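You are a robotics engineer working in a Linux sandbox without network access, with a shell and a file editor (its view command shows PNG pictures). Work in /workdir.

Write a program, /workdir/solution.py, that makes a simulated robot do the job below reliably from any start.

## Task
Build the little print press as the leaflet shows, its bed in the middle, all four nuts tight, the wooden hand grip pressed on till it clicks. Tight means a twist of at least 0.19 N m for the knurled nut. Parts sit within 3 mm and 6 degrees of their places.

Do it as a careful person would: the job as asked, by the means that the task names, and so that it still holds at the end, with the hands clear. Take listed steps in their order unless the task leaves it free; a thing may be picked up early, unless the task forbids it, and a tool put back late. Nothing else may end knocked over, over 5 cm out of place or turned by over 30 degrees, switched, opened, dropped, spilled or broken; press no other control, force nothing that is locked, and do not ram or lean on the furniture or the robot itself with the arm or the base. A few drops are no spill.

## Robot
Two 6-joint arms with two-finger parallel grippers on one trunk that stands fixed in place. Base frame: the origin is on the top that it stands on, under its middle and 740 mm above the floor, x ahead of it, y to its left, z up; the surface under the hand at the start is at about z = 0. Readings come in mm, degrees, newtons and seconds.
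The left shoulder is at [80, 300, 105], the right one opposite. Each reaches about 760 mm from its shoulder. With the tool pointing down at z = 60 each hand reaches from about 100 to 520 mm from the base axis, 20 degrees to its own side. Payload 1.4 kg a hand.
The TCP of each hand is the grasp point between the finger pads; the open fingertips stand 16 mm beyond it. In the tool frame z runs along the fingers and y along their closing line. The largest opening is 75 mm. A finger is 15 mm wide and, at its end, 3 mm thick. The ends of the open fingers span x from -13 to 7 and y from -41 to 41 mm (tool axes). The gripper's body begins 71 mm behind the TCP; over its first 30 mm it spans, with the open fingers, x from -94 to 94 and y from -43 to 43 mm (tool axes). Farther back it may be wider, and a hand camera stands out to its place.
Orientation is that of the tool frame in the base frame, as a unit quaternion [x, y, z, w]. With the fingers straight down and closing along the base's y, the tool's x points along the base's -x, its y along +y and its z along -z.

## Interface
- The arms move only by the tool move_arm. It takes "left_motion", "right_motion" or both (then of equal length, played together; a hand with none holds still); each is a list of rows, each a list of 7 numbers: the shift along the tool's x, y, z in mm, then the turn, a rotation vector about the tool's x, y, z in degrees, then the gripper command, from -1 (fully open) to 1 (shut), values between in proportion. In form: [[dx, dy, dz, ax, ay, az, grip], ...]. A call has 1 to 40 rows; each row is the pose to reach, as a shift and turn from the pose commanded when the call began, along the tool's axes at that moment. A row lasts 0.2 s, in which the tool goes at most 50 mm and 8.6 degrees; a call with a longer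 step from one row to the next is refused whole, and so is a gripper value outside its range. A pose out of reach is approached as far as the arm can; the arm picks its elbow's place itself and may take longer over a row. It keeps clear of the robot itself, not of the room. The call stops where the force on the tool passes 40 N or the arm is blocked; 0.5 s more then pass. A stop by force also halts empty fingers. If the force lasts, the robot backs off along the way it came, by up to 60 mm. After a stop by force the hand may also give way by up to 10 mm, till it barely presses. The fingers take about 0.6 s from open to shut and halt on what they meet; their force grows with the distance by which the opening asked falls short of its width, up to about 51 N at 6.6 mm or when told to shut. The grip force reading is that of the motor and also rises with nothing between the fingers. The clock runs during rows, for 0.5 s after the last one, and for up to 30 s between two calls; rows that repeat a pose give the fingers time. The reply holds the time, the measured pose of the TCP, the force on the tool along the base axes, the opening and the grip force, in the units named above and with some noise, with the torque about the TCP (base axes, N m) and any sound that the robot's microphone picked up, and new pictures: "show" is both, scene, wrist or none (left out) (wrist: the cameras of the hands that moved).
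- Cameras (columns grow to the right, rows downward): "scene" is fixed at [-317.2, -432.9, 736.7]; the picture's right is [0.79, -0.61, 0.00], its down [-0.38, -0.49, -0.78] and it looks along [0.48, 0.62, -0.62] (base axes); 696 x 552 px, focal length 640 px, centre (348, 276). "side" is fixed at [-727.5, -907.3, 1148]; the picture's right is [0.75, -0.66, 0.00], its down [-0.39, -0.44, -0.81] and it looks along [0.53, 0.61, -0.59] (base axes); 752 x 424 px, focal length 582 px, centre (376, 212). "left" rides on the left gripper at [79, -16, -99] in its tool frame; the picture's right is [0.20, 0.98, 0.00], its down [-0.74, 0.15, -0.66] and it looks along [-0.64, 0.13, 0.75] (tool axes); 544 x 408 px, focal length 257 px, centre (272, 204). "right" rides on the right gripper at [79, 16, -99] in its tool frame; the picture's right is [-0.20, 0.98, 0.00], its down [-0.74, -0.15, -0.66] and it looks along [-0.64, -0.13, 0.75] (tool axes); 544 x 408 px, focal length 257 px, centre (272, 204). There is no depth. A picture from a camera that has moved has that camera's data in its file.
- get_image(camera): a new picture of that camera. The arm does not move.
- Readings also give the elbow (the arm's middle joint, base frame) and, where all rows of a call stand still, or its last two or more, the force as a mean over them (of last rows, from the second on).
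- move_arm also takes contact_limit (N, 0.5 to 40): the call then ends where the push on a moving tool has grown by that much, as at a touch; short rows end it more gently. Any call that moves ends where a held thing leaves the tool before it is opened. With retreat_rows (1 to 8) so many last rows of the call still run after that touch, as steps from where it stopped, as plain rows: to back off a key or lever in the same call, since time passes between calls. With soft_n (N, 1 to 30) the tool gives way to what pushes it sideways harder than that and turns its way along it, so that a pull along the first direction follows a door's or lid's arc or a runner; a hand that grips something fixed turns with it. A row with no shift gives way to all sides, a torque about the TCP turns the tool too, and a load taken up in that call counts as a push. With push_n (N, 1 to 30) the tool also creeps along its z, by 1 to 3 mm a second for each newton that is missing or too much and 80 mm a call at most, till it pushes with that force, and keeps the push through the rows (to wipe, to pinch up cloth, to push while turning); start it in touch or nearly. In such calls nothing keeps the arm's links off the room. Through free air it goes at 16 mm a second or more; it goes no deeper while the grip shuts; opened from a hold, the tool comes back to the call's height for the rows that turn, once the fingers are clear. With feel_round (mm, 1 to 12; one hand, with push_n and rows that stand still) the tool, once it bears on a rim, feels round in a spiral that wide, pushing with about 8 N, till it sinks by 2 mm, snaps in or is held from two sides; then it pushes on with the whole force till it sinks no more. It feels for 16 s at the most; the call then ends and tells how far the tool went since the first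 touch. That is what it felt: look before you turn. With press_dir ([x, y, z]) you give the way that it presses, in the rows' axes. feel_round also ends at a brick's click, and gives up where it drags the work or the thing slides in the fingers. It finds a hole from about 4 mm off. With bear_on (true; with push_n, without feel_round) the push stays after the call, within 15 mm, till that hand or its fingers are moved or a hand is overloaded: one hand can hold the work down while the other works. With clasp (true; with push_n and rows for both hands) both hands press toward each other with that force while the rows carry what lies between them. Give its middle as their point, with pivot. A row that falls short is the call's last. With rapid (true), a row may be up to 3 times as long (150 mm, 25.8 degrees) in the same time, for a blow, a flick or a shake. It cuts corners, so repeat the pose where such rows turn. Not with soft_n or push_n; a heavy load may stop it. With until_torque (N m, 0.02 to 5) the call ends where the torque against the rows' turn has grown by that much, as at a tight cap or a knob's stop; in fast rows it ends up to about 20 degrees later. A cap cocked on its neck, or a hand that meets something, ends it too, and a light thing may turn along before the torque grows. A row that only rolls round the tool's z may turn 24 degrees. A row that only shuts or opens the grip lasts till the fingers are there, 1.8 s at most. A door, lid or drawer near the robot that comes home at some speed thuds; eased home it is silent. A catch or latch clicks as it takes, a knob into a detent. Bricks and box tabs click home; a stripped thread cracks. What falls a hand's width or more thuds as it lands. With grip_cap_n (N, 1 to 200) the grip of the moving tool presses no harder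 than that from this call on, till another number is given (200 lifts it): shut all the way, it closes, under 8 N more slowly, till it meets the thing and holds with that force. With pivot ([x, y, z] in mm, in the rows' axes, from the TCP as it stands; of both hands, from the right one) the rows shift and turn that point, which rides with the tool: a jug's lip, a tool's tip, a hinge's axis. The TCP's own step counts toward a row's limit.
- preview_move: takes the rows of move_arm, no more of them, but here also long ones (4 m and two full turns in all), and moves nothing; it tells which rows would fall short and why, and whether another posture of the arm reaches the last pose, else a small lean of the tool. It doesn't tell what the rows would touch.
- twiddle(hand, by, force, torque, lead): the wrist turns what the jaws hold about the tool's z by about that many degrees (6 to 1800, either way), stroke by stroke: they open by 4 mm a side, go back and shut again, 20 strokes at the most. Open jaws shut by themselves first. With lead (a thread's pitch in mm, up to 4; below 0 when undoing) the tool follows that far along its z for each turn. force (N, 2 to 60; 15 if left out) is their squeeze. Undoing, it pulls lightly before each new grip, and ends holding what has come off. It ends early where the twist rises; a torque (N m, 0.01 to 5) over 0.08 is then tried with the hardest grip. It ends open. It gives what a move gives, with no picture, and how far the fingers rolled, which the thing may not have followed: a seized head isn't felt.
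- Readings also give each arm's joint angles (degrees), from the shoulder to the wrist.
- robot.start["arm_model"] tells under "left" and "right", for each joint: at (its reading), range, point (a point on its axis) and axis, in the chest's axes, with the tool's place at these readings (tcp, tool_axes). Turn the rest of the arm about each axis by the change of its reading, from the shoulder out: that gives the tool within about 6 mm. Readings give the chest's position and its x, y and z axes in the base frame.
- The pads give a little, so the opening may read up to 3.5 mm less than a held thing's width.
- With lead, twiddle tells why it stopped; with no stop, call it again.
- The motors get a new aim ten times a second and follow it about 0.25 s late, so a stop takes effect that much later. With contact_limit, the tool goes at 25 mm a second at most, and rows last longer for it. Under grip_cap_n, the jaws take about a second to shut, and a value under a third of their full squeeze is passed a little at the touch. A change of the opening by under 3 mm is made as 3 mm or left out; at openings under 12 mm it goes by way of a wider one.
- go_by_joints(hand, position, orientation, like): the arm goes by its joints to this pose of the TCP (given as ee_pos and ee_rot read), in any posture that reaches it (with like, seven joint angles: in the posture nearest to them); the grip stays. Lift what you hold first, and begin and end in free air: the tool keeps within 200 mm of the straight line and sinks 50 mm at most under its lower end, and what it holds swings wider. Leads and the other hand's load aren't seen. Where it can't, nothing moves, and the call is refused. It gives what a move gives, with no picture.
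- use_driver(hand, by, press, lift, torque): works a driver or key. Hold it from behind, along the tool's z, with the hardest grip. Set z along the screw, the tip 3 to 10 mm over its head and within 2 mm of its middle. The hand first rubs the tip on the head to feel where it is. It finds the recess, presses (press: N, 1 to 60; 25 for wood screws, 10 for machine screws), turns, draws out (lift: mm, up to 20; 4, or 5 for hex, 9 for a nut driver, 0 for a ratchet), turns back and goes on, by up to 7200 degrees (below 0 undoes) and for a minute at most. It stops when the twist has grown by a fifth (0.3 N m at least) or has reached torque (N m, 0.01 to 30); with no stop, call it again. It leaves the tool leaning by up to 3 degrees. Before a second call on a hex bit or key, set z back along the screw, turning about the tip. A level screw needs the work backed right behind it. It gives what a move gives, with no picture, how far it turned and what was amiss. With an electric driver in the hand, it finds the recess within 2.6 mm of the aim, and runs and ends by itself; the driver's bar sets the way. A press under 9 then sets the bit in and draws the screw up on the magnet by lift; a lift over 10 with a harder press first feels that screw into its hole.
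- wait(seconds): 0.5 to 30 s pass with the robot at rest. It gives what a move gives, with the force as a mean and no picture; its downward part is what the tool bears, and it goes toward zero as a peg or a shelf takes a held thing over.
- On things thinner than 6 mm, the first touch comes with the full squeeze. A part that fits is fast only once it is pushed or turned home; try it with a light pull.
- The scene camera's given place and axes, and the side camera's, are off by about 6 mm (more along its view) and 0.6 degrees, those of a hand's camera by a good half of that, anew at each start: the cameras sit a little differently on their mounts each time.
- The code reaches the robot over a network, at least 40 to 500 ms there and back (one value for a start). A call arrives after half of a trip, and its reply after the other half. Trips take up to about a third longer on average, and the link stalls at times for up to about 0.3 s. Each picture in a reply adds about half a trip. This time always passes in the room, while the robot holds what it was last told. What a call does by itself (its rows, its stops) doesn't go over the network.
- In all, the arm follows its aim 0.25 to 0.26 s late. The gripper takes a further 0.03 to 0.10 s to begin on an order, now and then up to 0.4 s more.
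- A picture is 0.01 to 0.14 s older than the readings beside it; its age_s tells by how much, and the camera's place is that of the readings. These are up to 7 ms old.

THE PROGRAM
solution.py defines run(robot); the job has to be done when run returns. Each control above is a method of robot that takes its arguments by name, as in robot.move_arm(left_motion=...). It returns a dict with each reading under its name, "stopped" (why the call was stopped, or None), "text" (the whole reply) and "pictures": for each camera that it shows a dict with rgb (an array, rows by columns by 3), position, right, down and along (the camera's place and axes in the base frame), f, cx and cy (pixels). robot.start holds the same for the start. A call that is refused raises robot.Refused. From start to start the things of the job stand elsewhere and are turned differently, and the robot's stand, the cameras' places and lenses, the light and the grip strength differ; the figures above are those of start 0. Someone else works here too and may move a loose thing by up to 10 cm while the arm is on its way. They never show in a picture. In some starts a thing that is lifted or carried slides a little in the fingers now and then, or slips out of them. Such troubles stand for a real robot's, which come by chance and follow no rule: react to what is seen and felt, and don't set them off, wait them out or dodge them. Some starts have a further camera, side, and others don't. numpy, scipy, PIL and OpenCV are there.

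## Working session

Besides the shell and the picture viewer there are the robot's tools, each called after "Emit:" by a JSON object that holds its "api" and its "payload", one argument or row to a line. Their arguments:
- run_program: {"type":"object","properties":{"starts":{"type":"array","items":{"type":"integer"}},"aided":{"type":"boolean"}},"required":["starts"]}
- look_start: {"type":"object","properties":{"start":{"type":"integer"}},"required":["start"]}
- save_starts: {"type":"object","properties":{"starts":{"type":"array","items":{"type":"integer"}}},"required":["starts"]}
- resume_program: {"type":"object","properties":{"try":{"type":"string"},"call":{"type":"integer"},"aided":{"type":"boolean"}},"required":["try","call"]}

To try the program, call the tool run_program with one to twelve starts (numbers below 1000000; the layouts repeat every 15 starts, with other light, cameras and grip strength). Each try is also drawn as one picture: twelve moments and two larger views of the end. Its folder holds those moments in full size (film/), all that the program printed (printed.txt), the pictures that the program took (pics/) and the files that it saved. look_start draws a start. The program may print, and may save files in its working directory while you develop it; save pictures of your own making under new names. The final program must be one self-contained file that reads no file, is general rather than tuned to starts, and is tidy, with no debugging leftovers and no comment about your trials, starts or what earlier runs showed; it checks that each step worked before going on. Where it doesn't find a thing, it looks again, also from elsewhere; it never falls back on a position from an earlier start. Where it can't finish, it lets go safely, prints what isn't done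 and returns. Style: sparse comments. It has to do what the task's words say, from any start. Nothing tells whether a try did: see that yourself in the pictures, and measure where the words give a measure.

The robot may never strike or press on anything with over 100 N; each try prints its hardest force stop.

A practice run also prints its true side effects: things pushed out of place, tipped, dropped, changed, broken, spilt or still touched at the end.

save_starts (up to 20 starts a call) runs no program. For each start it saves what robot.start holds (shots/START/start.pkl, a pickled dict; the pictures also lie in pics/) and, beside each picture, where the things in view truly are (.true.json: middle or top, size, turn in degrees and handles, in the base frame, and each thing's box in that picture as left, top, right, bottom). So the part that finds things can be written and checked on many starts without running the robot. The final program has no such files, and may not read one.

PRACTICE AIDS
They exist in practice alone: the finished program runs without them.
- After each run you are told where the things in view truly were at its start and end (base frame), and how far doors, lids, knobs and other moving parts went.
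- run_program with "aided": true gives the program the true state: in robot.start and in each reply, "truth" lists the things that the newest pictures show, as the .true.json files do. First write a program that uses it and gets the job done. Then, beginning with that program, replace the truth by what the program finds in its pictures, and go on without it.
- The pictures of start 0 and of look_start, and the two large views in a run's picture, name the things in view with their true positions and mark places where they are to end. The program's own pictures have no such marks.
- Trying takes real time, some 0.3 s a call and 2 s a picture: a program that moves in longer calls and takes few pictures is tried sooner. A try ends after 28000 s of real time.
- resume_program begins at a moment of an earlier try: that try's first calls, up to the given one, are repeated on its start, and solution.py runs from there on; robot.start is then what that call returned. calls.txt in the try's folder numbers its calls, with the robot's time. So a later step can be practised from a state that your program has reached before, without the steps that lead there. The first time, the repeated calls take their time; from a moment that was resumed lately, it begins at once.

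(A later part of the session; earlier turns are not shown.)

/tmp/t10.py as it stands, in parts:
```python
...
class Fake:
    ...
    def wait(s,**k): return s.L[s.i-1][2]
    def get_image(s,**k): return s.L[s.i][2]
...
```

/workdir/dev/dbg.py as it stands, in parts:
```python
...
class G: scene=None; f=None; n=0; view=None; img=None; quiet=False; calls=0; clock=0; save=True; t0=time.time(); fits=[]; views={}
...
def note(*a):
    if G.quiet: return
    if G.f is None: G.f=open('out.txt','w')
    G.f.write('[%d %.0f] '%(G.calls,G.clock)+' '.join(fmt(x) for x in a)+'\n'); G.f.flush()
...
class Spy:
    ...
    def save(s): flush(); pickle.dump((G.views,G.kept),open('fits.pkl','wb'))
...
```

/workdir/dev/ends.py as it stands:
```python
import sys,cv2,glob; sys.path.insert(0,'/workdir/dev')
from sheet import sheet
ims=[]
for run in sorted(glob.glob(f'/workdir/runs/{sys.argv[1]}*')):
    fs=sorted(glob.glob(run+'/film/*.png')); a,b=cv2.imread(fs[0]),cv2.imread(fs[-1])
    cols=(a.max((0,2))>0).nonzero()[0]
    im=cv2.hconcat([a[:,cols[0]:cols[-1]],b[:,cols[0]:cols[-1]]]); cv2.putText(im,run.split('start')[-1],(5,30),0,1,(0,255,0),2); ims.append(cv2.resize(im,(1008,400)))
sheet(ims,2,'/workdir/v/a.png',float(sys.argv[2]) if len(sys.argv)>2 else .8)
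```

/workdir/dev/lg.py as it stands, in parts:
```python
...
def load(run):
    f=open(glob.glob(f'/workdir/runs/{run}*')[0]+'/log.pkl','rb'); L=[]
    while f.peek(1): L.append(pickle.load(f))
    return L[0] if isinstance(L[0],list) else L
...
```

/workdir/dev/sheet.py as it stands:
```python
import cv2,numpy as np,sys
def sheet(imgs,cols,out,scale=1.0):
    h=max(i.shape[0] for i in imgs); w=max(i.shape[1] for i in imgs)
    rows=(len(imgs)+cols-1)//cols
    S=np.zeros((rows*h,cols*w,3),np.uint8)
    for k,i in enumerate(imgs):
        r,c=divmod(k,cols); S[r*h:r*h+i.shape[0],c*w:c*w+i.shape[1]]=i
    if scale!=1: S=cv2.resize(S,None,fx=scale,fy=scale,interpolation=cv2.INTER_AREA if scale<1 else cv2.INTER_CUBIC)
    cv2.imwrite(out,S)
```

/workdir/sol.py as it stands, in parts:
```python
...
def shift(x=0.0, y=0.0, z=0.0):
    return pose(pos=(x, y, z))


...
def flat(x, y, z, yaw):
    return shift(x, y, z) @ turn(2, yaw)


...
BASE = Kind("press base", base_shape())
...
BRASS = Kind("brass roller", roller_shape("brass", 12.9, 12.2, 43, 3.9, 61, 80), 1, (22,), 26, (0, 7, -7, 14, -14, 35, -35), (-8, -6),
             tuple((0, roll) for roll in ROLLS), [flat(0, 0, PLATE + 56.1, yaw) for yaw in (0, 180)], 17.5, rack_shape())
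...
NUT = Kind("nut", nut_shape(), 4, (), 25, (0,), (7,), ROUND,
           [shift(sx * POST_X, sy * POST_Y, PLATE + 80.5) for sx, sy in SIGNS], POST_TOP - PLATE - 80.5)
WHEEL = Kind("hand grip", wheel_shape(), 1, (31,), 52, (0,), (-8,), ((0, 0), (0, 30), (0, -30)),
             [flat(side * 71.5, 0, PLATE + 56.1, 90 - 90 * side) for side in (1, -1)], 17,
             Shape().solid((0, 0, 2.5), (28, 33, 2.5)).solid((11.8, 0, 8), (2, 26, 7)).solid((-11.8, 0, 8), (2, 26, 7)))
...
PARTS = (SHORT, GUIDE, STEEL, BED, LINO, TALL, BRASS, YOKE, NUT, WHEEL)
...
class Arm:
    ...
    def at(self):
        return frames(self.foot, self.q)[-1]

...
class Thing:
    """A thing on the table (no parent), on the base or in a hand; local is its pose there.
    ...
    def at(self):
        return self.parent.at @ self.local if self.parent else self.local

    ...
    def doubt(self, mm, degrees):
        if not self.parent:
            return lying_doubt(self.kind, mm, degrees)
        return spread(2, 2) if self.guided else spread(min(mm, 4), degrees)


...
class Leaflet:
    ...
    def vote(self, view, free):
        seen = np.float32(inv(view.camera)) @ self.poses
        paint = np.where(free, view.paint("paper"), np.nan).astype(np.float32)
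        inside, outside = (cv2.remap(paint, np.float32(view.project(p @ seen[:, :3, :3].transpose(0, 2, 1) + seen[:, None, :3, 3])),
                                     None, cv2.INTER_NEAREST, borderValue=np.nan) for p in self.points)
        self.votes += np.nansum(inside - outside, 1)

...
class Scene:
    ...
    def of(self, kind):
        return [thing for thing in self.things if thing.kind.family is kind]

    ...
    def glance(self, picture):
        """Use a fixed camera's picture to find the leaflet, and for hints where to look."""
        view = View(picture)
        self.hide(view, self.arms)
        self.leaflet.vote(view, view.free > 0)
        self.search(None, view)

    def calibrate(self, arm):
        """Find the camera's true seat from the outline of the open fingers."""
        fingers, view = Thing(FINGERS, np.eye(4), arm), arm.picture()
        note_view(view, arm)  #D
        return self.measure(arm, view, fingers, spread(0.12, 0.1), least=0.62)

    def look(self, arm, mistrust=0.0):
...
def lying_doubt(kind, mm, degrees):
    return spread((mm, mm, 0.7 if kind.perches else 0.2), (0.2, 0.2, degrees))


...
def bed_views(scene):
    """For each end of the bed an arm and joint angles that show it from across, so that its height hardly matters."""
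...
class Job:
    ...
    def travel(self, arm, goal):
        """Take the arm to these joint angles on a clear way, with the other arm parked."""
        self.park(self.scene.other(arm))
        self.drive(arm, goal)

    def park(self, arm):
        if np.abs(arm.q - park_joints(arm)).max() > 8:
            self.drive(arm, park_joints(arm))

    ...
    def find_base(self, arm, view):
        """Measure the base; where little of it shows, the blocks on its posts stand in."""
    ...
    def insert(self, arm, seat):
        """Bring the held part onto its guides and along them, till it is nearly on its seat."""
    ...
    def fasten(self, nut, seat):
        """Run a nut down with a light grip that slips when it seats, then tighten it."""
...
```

```bash
cd /workdir; python dev/ends.py 047 0.8; python - <<'E'
import cv2,glob,sys
sys.path.insert(0,'dev')
from sheet import sheet
ims=[]
for run in sorted(glob.glob('runs/047_start*')):
    fs=sorted(glob.glob(run+'/pics/*.png'),key=lambda f:int(f.split('/')[-1].split('_')[0]))
    print(run,[f.split('/')[-1] for f in fs[-4:]])
    for f in fs[-2:]:
        im=cv2.imread(f)[::-1,::-1].copy(); im=(255*(im/255.)**.7).astype('u1'); cv2.putText(im,run.split('start')[-1],(5,30),0,1,(0,255,0),2); ims.append(im)
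sheet(ims[:12],4,'v/b.png',0.9); sheet(ims[12:],4,'v/c.png',0.9)
E
grep -n "clicked" src/*.py
```

```text
runs/047_start1000 ['1184_right.png', '1190_left.png', '1204_right.png', '1209_right.png']
runs/047_start1001 ['1170_left.png', '1174_left.png', '1190_left.png', '1194_left.png']
runs/047_start1002 ['1151_right.png', '1155_right.png', '1166_right.png', '1170_right.png']
runs/047_start1003 ['1170_left.png', '1174_left.png', '1190_left.png', '1194_left.png']
runs/047_start1004 ['1344_right.png', '1349_right.png', '1363_right.png', '1367_right.png']
runs/047_start1005 ['1280_left.png', '1284_left.png', '1299_left.png', '1303_left.png']
runs/047_start1006 ['1125_right.png', '1129_right.png', '1144_right.png', '1148_right.png']
runs/047_start1007 ['1141_left.png', '1145_left.png', '1161_right.png', '1167_left.png']
runs/047_start1008 ['1086_right.png', '1092_left.png', '1105_left.png', '1111_right.png']
runs/047_start1009 ['1084_left.png', '1088_left.png', '1103_left.png', '1107_left.png']
runs/047_start1010 ['1246_left.png', '1253_right.png', '1272_left.png', '1276_left.png']
runs/047_start1011 ['1210_left.png', '1214_left.png', '1230_left.png', '1236_left.png']
src/e_arm.py:25:        self.clicked, self.failed = False, []
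src/e_arm.py:37:        self.clicked |= bool(re.search("heard.*(snap|click)", reply["text"]))
src/h_job.py:462:            if any(arm.clicked for arm in scene.arms):
```

View /workdir/v/a.png

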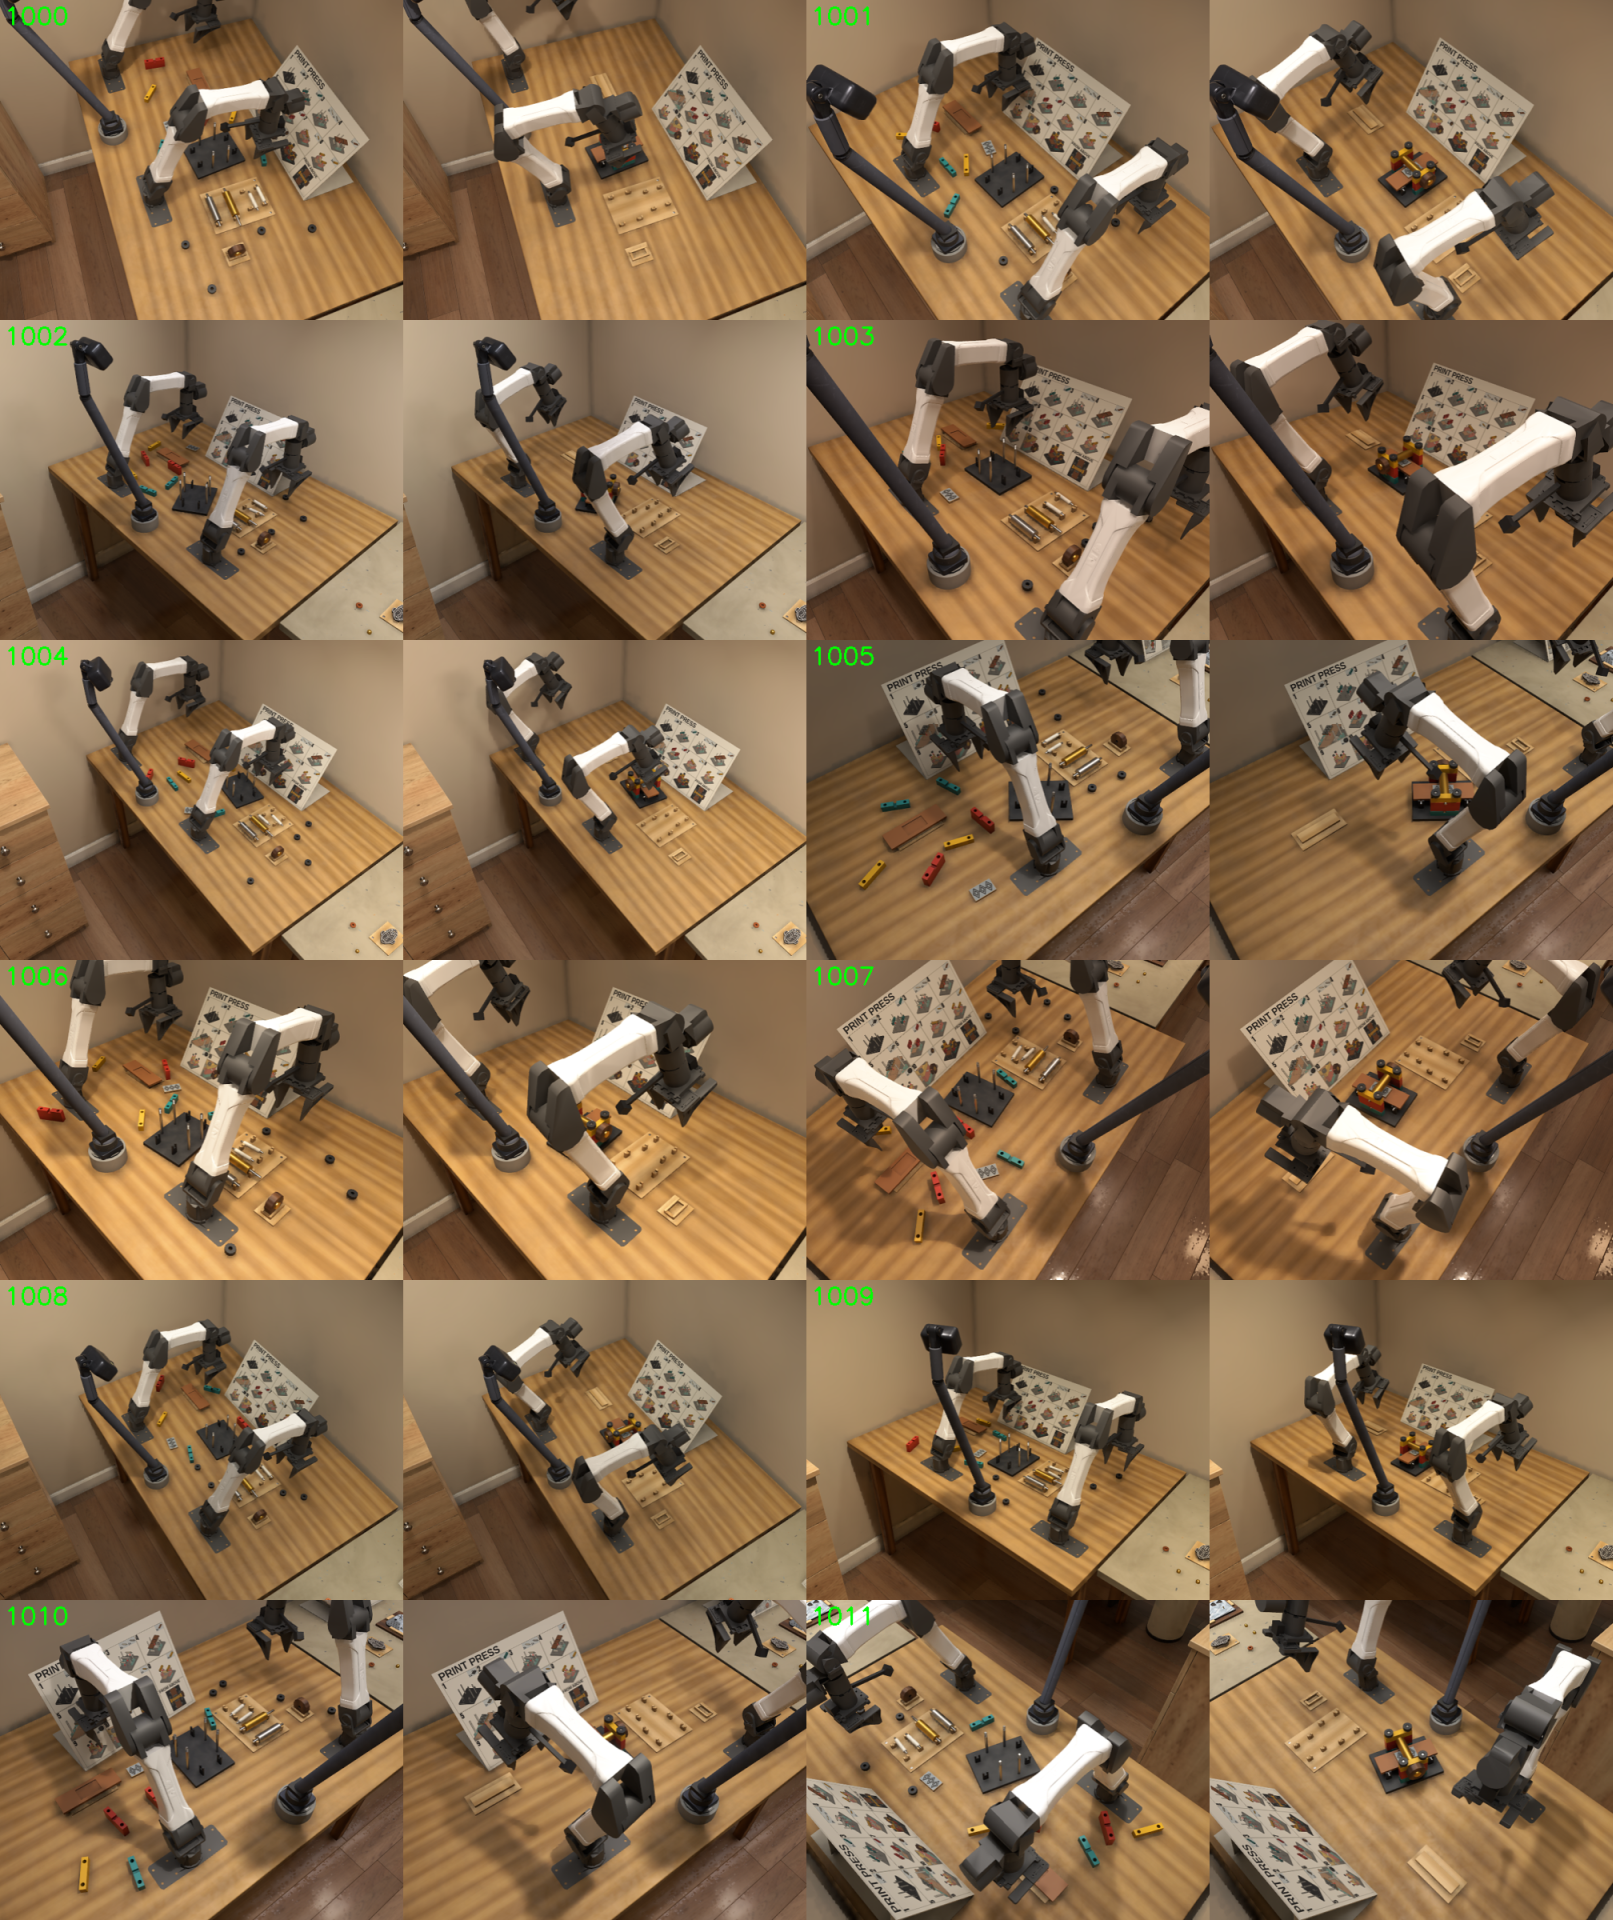

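View /workdir/v/b.png

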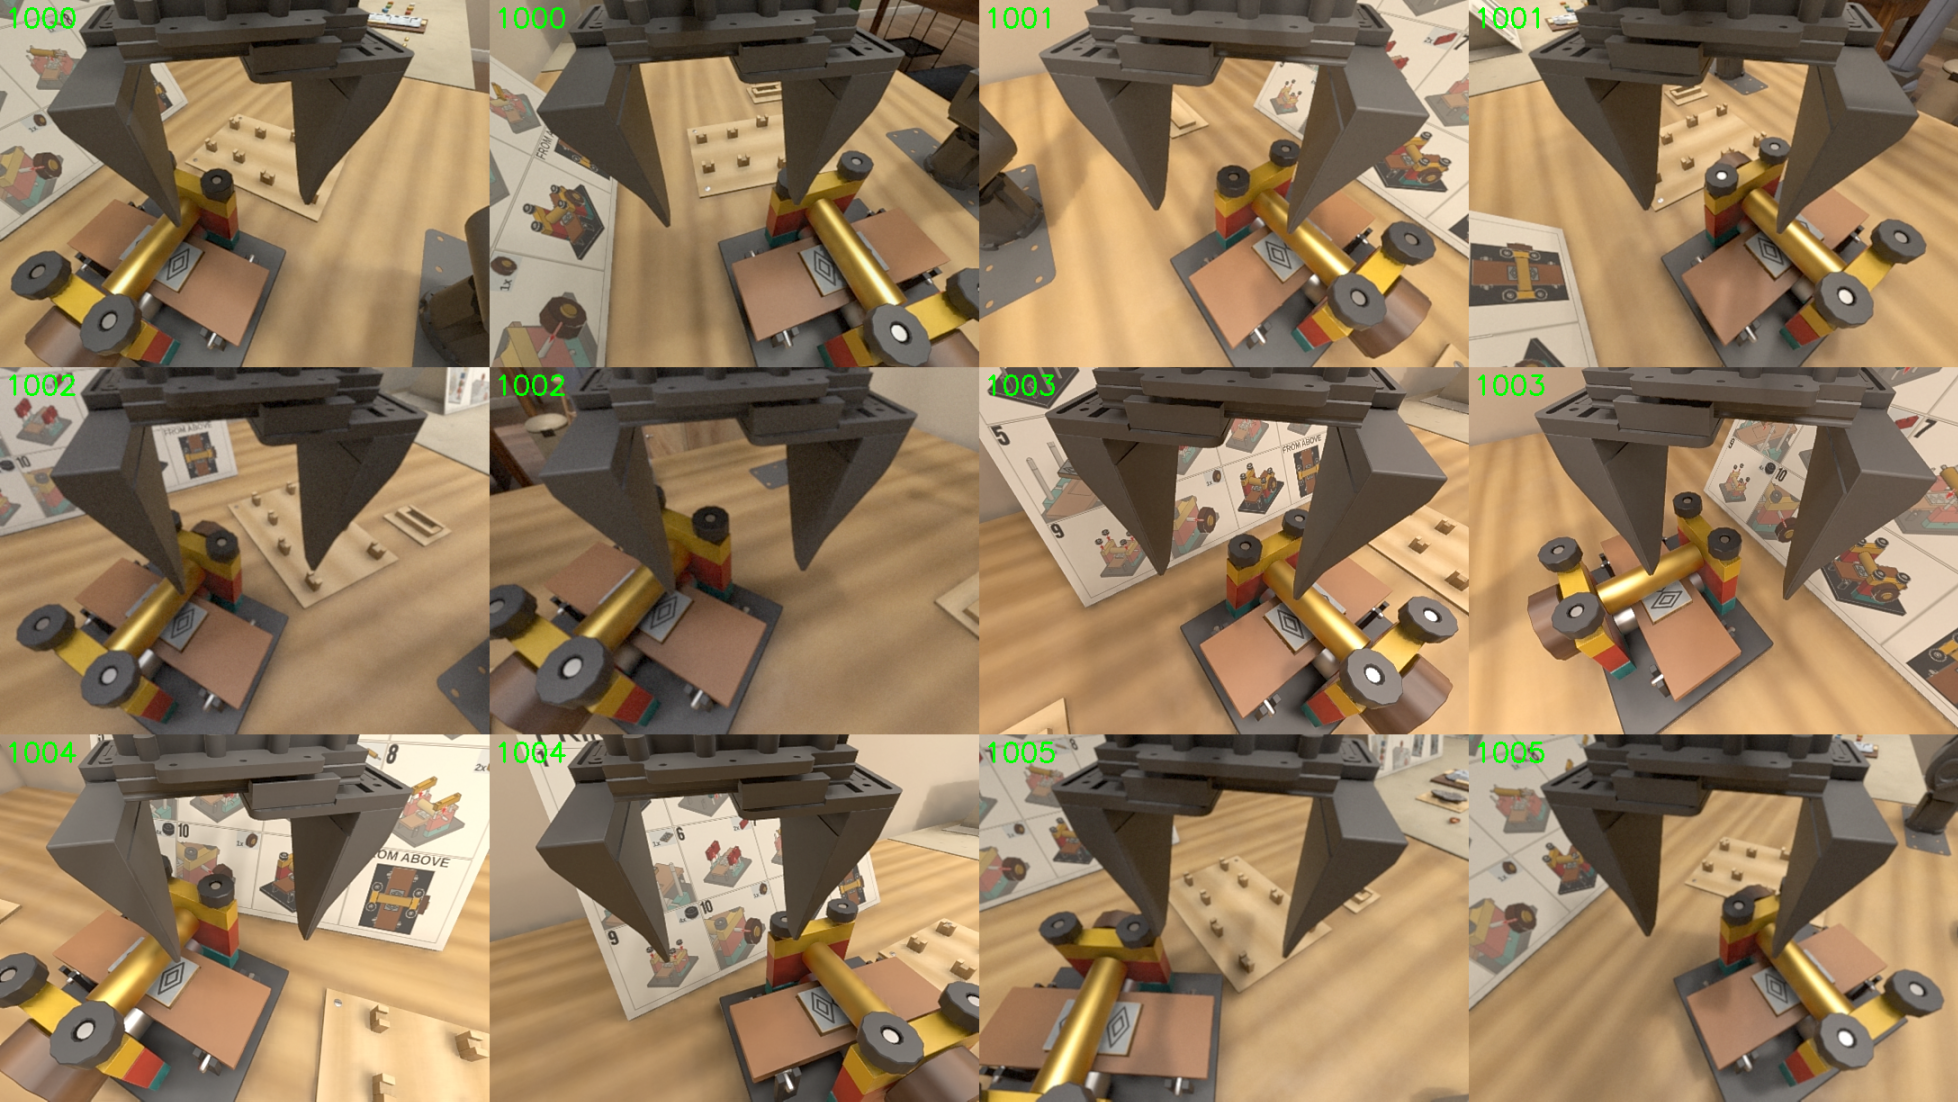

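View /workdir/v/c.png

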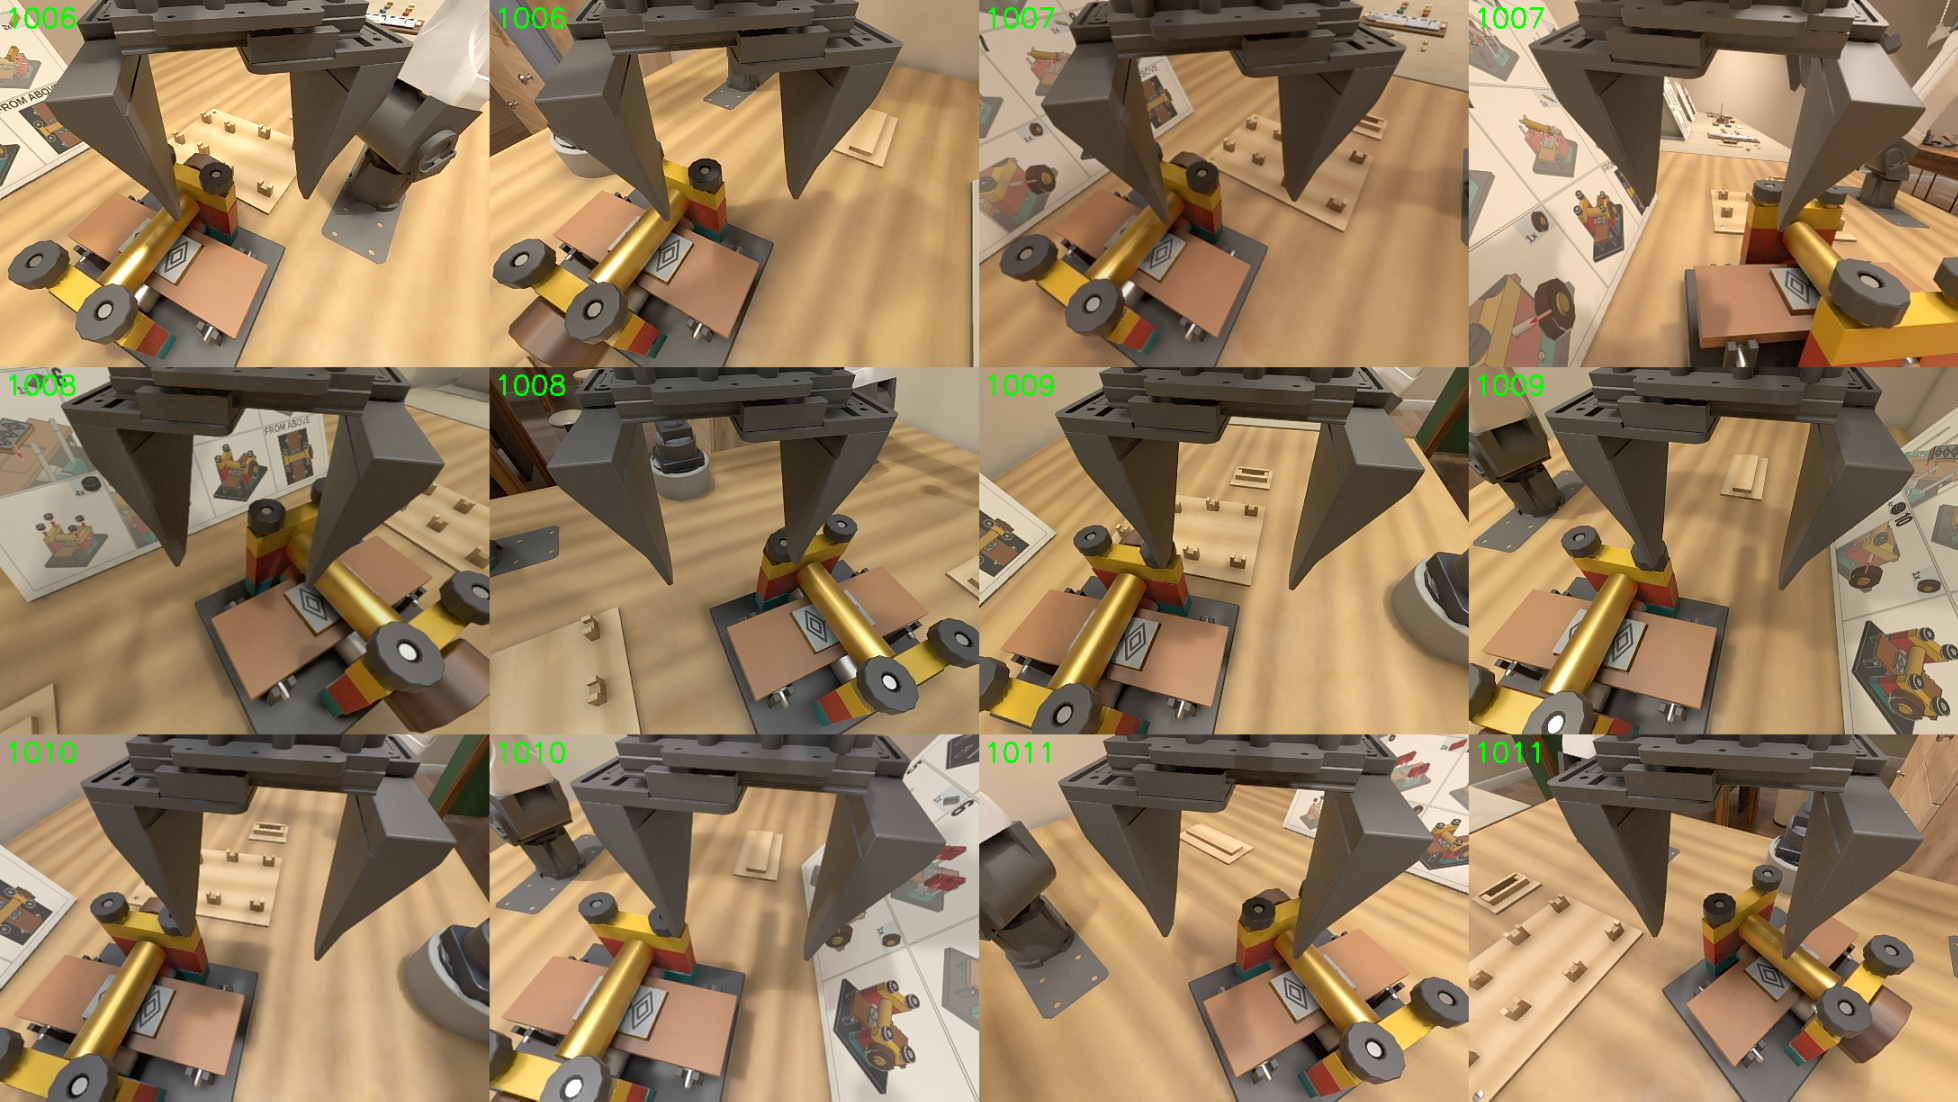

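```bash
cd /workdir; cat > dev/nutz.py <<'E'
import sys; sys.path[:0]=['/workdir','/workdir/dev']
import glob,re,pickle,numpy as np,os
for run in sorted(glob.glob('runs/04[124]_*')):
    f=open(run+'/log.pkl','rb'); Z={}
    out=open(run+'/out.txt').read()
    T=re.findall(r'\[(\d+) \d+\] T (\S+) (\S+) \[(.*?)\]',out,re.S)
    if len(T)<8: continue
    last=int(T[-1][0]); i=0
    while True:
        try: n,k,r=pickle.load(f)
        except EOFError: break
        i+=1
        if i>last:
            for t in r.get('truth') or []:
                if 'nut' in t['name']: Z[tuple(np.round(np.array(t['middle'][:2])/20))]=t['middle'][2]
    tw=[np.array(t[3].split(),float) for t in T[-4:]]
    print(run[5:],'z',sorted(Z.values()),'2nd pass angle',[round(float(t[2])) for t in T[-4:]],'twist',[round(t[-2:].mean(),2) for t in tw],flush=True)
E
timeout 500 python dev/nutz.py 2>&1 | sed 's/np.float64//g; s/[()]//g' | cut -c1-170
```

```text
Traceback most recent call last:
  File "/workdir/dev/nutz.py", line 15, in <module>
    if 'nut' in t['name']: Z[tuplenp.roundnp.arrayt['middle'][:2]/20]=t['middle'][2]
                                                                            ~^^^^^^^^^^
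KeyError: 'middle'
```

```bash
cd /workdir; python - <<'E'
import pickle
f=open('runs/041_start142/log.pkl','rb'); n,k,r=pickle.load(f)
print([t for t in r['truth'] if 'nut' in t['name']][:1])
E
```

```text
[{'name': 'knurled nut', 'centre': [481.0, -364.0, 8.0], 'size': [26.0, 26.0, 16.0], 'yaw': 103.0, 'tilt': 0, 'foot_top_z': [0.0, 16.0]}]
```

```bash
cd /workdir; sed -i "s/t\['middle'\]\[:2\]/t['centre'][:2]/; s/=t\['middle'\]\[2\]/=(t['centre'][2],t['foot_top_z'][0])/" dev/nutz.py; timeout 550 python dev/nutz.py 2>&1 | sed 's/np.float64//g; s/[()]//g; s/\.0//g' | cut -c1-170
```

```text
041_start142 z [102, 94, 102, 94, 102, 94] 2nd pass angle [20, 17, 10, 10] twist [0.45, 0.46, 0.46, 0.5]
041_start143 z [102, 94, 102, 94, 102, 94] 2nd pass angle [12, 10, 10, 19] twist [0.44, 0.46, 0.52, 0.45]
041_start144 z [102, 94, 102, 94, 102, 94] 2nd pass angle [20, 10, 10, 10] twist [0.43, 0.46, 0.5, 0.44]
041_start145 z [102, 94, 102, 94, 102, 94] 2nd pass angle [12, 10, 24, 10] twist [0.44, 0.45, 0.48, 0.44]
041_start146 z [102, 94, 102, 94, 102, 94] 2nd pass angle [10, 16, 19, 18] twist [0.42, 0.46, 0.43, 0.42]
041_start147 z [102, 94, 102, 94, 102, 94] 2nd pass angle [10, 10, 19, 24] twist [0.47, 0.5, 0.44, 0.58]
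041_start148 z [102, 94, 102, 94, 102, 94] 2nd pass angle [13, 10, 16, 10] twist [0.44, 0.46, 0.43, 0.52]
041_start149 z [102, 94, 102, 94, 102, 94] 2nd pass angle [27, 10, 12, 10] twist [0.29, 0.54, 0.5, 0.54]
041_start151 z [102, 94, 102, 94, 102, 94, 102, 94] 2nd pass angle [20, 10, 10, 26] twist [0.45, 0.5, 0.51, 0.57]
041_start152 z [102, 94, 102, 94, 102, 94] 2nd pass angle [12, 10, 10, 10] twist [0.42, 0.66, 0.51, 0.54]
041_start153 z [102, 94, 102, 94, 102, 94] 2nd pass angle [15, 10, 12, 20] twist [0.55, 0.45, 0.44, 0.48]
042_start113 z [102, 94, 102, 94, 102, 94] 2nd pass angle [14, 10, 18, 10] twist [0.5, 0.44, 0.5, 0.47]
042_start120 z [102, 94, 102, 94, 102, 94] 2nd pass angle [10, 12, 10, 10] twist [0.46, 0.44, 0.52, 0.48]
042_start123 z [102, 94, 102, 94, 102, 94] 2nd pass angle [10, 12, 10, 16] twist [0.58, 0.44, 0.43, 0.56]
042_start125 z [102, 94, 102, 94, 102, 94] 2nd pass angle [10, 10, 18, 10] twist [0.51, 0.54, 0.46, 0.52]
042_start133 z [102, 94, 102, 94, 102, 94] 2nd pass angle [22, 10, 10, 10] twist [0.5, 0.45, 0.44, 0.48]
042_start144 z [102, 94, 102, 94, 102, 94] 2nd pass angle [10, 10, 22, 12] twist [0.47, 0.48, 0.24, 0.45]
042_start146 z [102, 94, 102, 94, 102, 94] 2nd pass angle [10, 15, 10, 10] twist [0.42, 0.44, 0.52, 0.5]
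042_start150 z [102, 94, 102, 94, 102, 94] 2nd pass angle [17, 10, 12, 12] twist [0.46, 0.49, 0.43, 0.42]
042_start49 z [102, 94, 102, 94, 102, 94] 2nd pass angle [10, 27, 10, 20] twist [0.43, 0.54, 0.48, 0.49]
042_start61 z [102, 94, 102, 94, 102, 94] 2nd pass angle [10, 10, 10, 21] twist [0.5, 0.47, 0.55, 0.5]
042_start80 z [102, 94, 102, 94, 102, 94] 2nd pass angle [10, 10, 10, 10] twist [0.59, 0.47, 0.46, 0.52]
044_start200 z [102, 94, 102, 94, 102, 94] 2nd pass angle [19, 10, 10, 10] twist [0.44, 0.54, 0.54, 0.48]
044_start201 z [102, 94, 102, 94, 102, 94] 2nd pass angle [16, 10, 10, 18] twist [0.46, 0.52, 0.47, 0.45]
044_start203 z [102, 94, 102, 94, 102, 94] 2nd pass angle [15, 21, 10, 10] twist [0.48, 0.52, 0.44, 0.5]
044_start204 z [102, 94, 102, 94, 102, 94] 2nd pass angle [10, 10, 10, 10] twist [0.5, 0.47, 0.44, 0.44]
044_start205 z [102, 94, 102, 94, 102, 94] 2nd pass angle [10, 20, 10, 15] twist [0.43, 0.46, 0.54, 0.44]
044_start206 z [102, 94, 102, 94, 102, 94] 2nd pass angle [10, 19, 10, 10] twist [0.48, 0.48, 0.5, 0.44]
044_start209 z [102, 94, 102, 94, 102, 94] 2nd pass angle [10, 10, 10, 10] twist [0.45, 0.52, 0.44, 0.63]
044_start211 z [102, 94, 102, 94, 102, 94] 2nd pass angle [10, 12, 10, 10] twist [0.48, 0.45, 0.44, 0.5]
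044_start212 z [102, 94, 102, 94, 102, 94, 102, 94] 2nd pass angle [17, 10, 10, 10] twist [0.44, 0.55, 0.42, 0.54]
```

```bash
cd /workdir; sed -n 1,75p src/e_arm.py; tail -4 runs/047_start1002/calls.txt; grep -E "\] T " runs/041_start147/out.txt | cut -c1-150
```

```text
# ---------------------------------------------------------------- moving an arm

class Trouble(Exception):
    """A step did not work out."""


class Slip(Trouble):
    """A held part has moved in the fingers or left them."""


# What is unknown of an arm: joint offsets, give under weight, passing errors (degrees), the camera's seat.
ARM_DOUBT = np.r_[np.full(6, 2.2), 0.2, 0.25, 0.8, 0.8, np.full(6, 0.25), 2, 2, 4, np.radians([0.22, 0.22, 0.22])]
PASSING = slice(10, 16)


class Arm:
    """One arm. Poses are true ones unless called read: the errors between them are learnt from pictures."""

    def __init__(self, robot, side, errors):
        self.robot, self.side, self.errors = robot, side, errors
        self.sign = 1 if side == "left" else -1
        self.foot = np.add(robot.start["chest position"], (60, 300 * self.sign, 0))
        self.clicked, self.failed = False, []
        self.take(robot.start)
        self.sent, self.opening, self.load, self.last_seen = self.read, OPEN, None, self.read_q
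        self.seat = inv(self.read) @ View(robot.start["pictures"][side]).camera

    def take(self, reply):
        def reading(name):
            return reply[f"{self.side}_{name}"]
        self.read = pose(Rotation.from_quat(reading("ee_rot")).as_matrix(), reading("ee_pos"))
        self.read_q, self.gap = joints(self.foot, self.read), reading("finger_gap")
        self.twist = reading("moment")[2]
        self.force, self.moment = np.array(reading("force")), np.array(reading("moment"))  #D
        self.clicked |= bool(re.search("heard.*(snap|click)", reply["text"]))

    def error_terms(self, q):
        return np.c_[np.eye(6), np.eye(6)[:, 1:5] * gravity_load(frames(self.foot, q)), np.eye(6)]

    @property
    def q(self):
        return self.read_q + self.error_terms(self.read_q) @ self.errors[:16]

    @property
    def at(self):
        return frames(self.foot, self.q)[-1]

    @property
    def mount(self):
        return self.seat @ exp6(self.errors[16:])

    def leeway(self, tools):
        return leeway(self.foot, joints(self.foot, tools) - (self.q - self.read_q))

    def as_read(self, q):
        read = q
        for _ in range(2):
            read = q - self.error_terms(read) @ self.errors[:16]
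        return frames(self.foot, read)[-1]

    def hand(self, gap=None):
        hand = hand_balls(self.sign, self.gap if gap is None else gap)
        return hand._replace(balls=np.vstack([hand.balls, placed(self.load.local, self.load.kind.hull)])) if self.load else hand

    def body(self, q):
        """The links and the hand as obstacles for the other arm."""
        chain, links = frames(self.foot, q), Shape()
        upper = placed(chain[1], np.array([(0, 0, 65, 42), (0, 0, 130, 38)]))
        for *centre, radius in np.vstack([upper, link_balls(chain)]):
            links.solid(centre, (radius,) * 3, 2)
        return [(links, np.eye(4)), (hand_shape(self.sign, self.gap), chain[-1])]

    def motion(self, reads):
1105 1617.3 s wait
1106 1617.4 s get_image
1107 1619.4 s preview_move
1108 1627.2 s move_arm
[633 1021] T 0.00 173.00 [ 0.    0.05 -0.02  0.02  0.05  0.01  0.07  0.03 -0.01  0.03  0.02  0.03  0.05  0.06  0.02  0.03]
[654 1051] T 0.00 115.83 [0.   0.05 0.03 0.02 0.03 0.06 0.06 0.05 0.14 0.16 0.3  0.27 0.39 0.39 0.43 0.46]
[763 1227] T 0.00 174.00 [ 0.    0.02  0.03 -0.01  0.    0.04  0.03  0.02  0.02  0.03  0.04  0.06  0.04  0.03  0.    0.03]
[784 1257] T 0.03 112.50 [ 0.    0.04 -0.02 -0.03 -0.04  0.01  0.08  0.05  0.06  0.22  0.25  0.41  0.35  0.47  0.41]
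[873 1425] T 0.00 12.17 [0.   0.34 0.4  0.47]
[959 1582] T 0.00 17.00 [0.   0.37 0.37 0.37 0.43 0.45]
[978 1611] T 0.00 9.50 [0.   0.47 0.47]
[993 1630] T 0.01 9.50 [0.   0.5  0.51]
[1013 1653] T 0.00 19.33 [0.   0.33 0.29 0.37 0.38 0.5 ]
[1033 1676] T 0.00 23.67 [0.   0.43 0.29 0.2  0.57 0.6 ]
```

```bash
cd /workdir; cat > dev/retorque.py <<'E'
import sys; sys.path[:0]=['/workdir','/workdir/dev']
import traceback, dbg, seed
from dbg import note
from sol import *
def run(robot):
    spy=dbg.Spy(robot)
    try:
        start=dict(robot.start); start.update(spy.wait(seconds=0.5)); start.setdefault('chest position',[0,0,105])
        start['pictures']={s:spy.get_image(camera=s)['pictures'][s] for s in ('left','right','scene')}
        spy.start=start; note('chest',start['chest position'])
        job=Job(spy); sc=job.scene; dbg.G.scene=sc
        sc.glance(start['pictures']['scene'])
        for arm in sc.arms: note('cal',sc.calibrate(arm))
        base=Thing(BASE,flat(238,-9,0,124)); base.evidence=5; sc.base=base; sc.things.append(base); sc.doubt[-6:,-6:]=lying_doubt(BASE,1,1)
        for kind in PARTS:
            for seat in (kind.seats[1:] if kind in (BRASS,WHEEL) else kind.seats):
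                t=Thing(kind,seat,base); t.seat,t.done,t.evidence=seat,kind is not NUT,5; sc.things.append(t)
                note(kind.name,t.at[:3,3])
        for arm,q in list(bed_views(sc)):
            job.travel(arm,q); v=sc.look(arm); sc.leaflet.vote(v,v.free>0); job.find_base(arm,v)
        for nut in sc.of(NUT):
            note('NUT',nut.at[:3,3])
            try: job.fasten(nut,nut.seat)
            except Trouble as t: note('TROUBLE',t)
        for arm in sc.arms: job.park(arm)
    except Exception:
        note(traceback.format_exc()); print(traceback.format_exc()[-300:])
    finally: spy.save()
E
python - <<'E'
import sys; sys.path[:0]=['/workdir','/workdir/dev']
from sol import *
b=flat(238,-9,0,124); print((b@WHEEL.seats[1])[:3,3],(b@BRASS.seats[1]@shift(9))[:3,3])
import pickle
f=open('runs/046_start207/log.pkl','rb'); n,k,r=pickle.load(f); print(list(r.keys())); n,k,r=pickle.load(f);n,k,r=pickle.load(f); print(n,list(r.keys()))
E
cp dev/retorque.py solution.py
```

```text
[277.98 -68.28  70.1 ] [243.03 -16.46  70.1 ]
['stopped', 'text', 'clock', 'left_ee_pos', 'left_ee_rot', 'left_force', 'left_moment', 'left_finger_gap', 'left_grasp_force', 'left_joint angles', 'left_elbow', 'right_ee_pos', 'right_ee_rot', 'right_force', 'right_moment', 'right_finger_gap', 'right_grasp_force', 'right_joint angles', 'right_elbow', 'chest position', 'chest axes', 'taken', 'truth', 'pictures', 'arm_model']
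move_arm ['stopped', 'text', 'clock', 'left_ee_pos', 'left_ee_rot', 'left_force', 'left_moment', 'left_finger_gap', 'left_grasp_force', 'left_joint angles', 'left_elbow', 'right_ee_pos', 'right_ee_rot', 'right_force', 'right_moment', 'right_finger_gap', 'right_grasp_force', 'right_joint angles', 'right_elbow', "right joints allow a turn about the tool's z of", 'chest position', 'chest axes', 'truth', 'pictures']
```

Emit:
{"api": "resume_program", "payload": {
  "try": "047_start1002",
  "call": 1108,
  "aided": true
}}

```text
start 1002: the program ran to its end; ended at 1728 s after 86 calls; force stops 0; side effects: none; picture: runs/048_start1002/film.png
truly, at the start (base frame, mm): press base middle [238.0, -9.0, 55.0], turned 124.0 degrees; short bearing block middle [236.0, 141.0, 11.0], turned 110.0 degrees; short bearing block middle [125.0, 158.0, 11.0], turned 16.0 degrees; tall bearing block middle [313.0, 218.0, 19.0], turned 179.0 degrees; tall bearing block middle [262.0, 369.0, 19.0], turned 161.0 degrees; yoke middle [151.0, 314.0, 10.0], turned 172.0 degrees; yoke middle [373.0, 449.0, 10.0], turned 104.0 degrees; plain steel roller middle [225.0, -215.0, 22.0], turned 90.0 degrees; brass drive roller middle [285.0, -225.0, 22.0], turned 90.0 degrees; white guide roller middle [353.0, -230.0, 11.0], turned 95.0 degrees; white guide roller middle [390.0, -215.0, 21.0], turned 90.0 degrees; press bed middle [369.0, 303.0, 17.0], turned 1.0 degrees; lino block middle [503.0, 319.0, 4.0], turned -167.0 degrees; knurled nut middle [456.0, -375.0, 8.0], turned 145.0 degrees; knurled nut middle [307.0, -347.0, 8.0], turned 32.0 degrees; knurled nut middle [152.0, -347.0, 8.0], turned -71.0 degrees
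truly, at the end (base frame, mm): press base middle [238.0, -9.0, 55.0], turned 124.0 degrees; short bearing block middle [267.0, -53.0, 25.0], turned 124.0 degrees; short bearing block middle [209.0, 34.0, 25.0], turned -56.0 degrees; tall bearing block middle [208.0, 34.0, 55.0], turned -56.0 degrees; tall bearing block middle [267.0, -53.0, 55.0], turned 124.0 degrees; yoke middle [267.0, -53.0, 85.0], turned 124.0 degrees; yoke middle [208.0, 34.0, 85.0], turned -57.0 degrees; plain steel roller middle [237.0, -9.0, 31.0], turned 164.0 degrees; brass drive roller middle [242.0, -17.0, 70.0], turned 138.0 degrees; white guide roller middle [292.0, 28.0, 38.0], turned 24.0 degrees; white guide roller middle [184.0, -45.0, 38.0], turned 16.0 degrees; press bed middle [237.0, -10.0, 48.0], turned -56.0 degrees; knurled nut middle [244.0, -68.0, 102.0], turned -83.0 degrees; knurled nut middle [186.0, 18.0, 102.0], turned 63.0 degrees; knurled nut middle [290.0, -37.0, 102.0], turned 140.0 degrees; knurled nut middle [232.0, 50.0, 102.0], turned 123.0 degrees
```

```bash
cd /workdir; cp final_047.py solution.py; grep -E "NUT|\] T |\] S |left -?[0-9]|TROUBLE|Trace" runs/048_start1002/out.txt | cut -c1-150
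```

```text
[16 1647] NUT [185.59  18.26  94.45]
[25 1658] left -0.31 True
[30 1663] T 0.00 14.50 [0.   0.27 0.36 0.51]
[35 1667] NUT [232.13  49.94  94.36]
[42 1675] left -0.28 True
[45 1679] T 0.00 9.50 [0.   0.42 0.45]
[50 1683] NUT [243.71 -68.    94.36]
[58 1692] left -0.69 True
[61 1696] T 0.00 9.50 [0.   0.54 0.47]
[66 1700] NUT [290.42 -36.46  94.5 ]
[75 1712] left -0.10 True
[79 1716] T 0.01 9.50 [0.   0.46 0.51]
```

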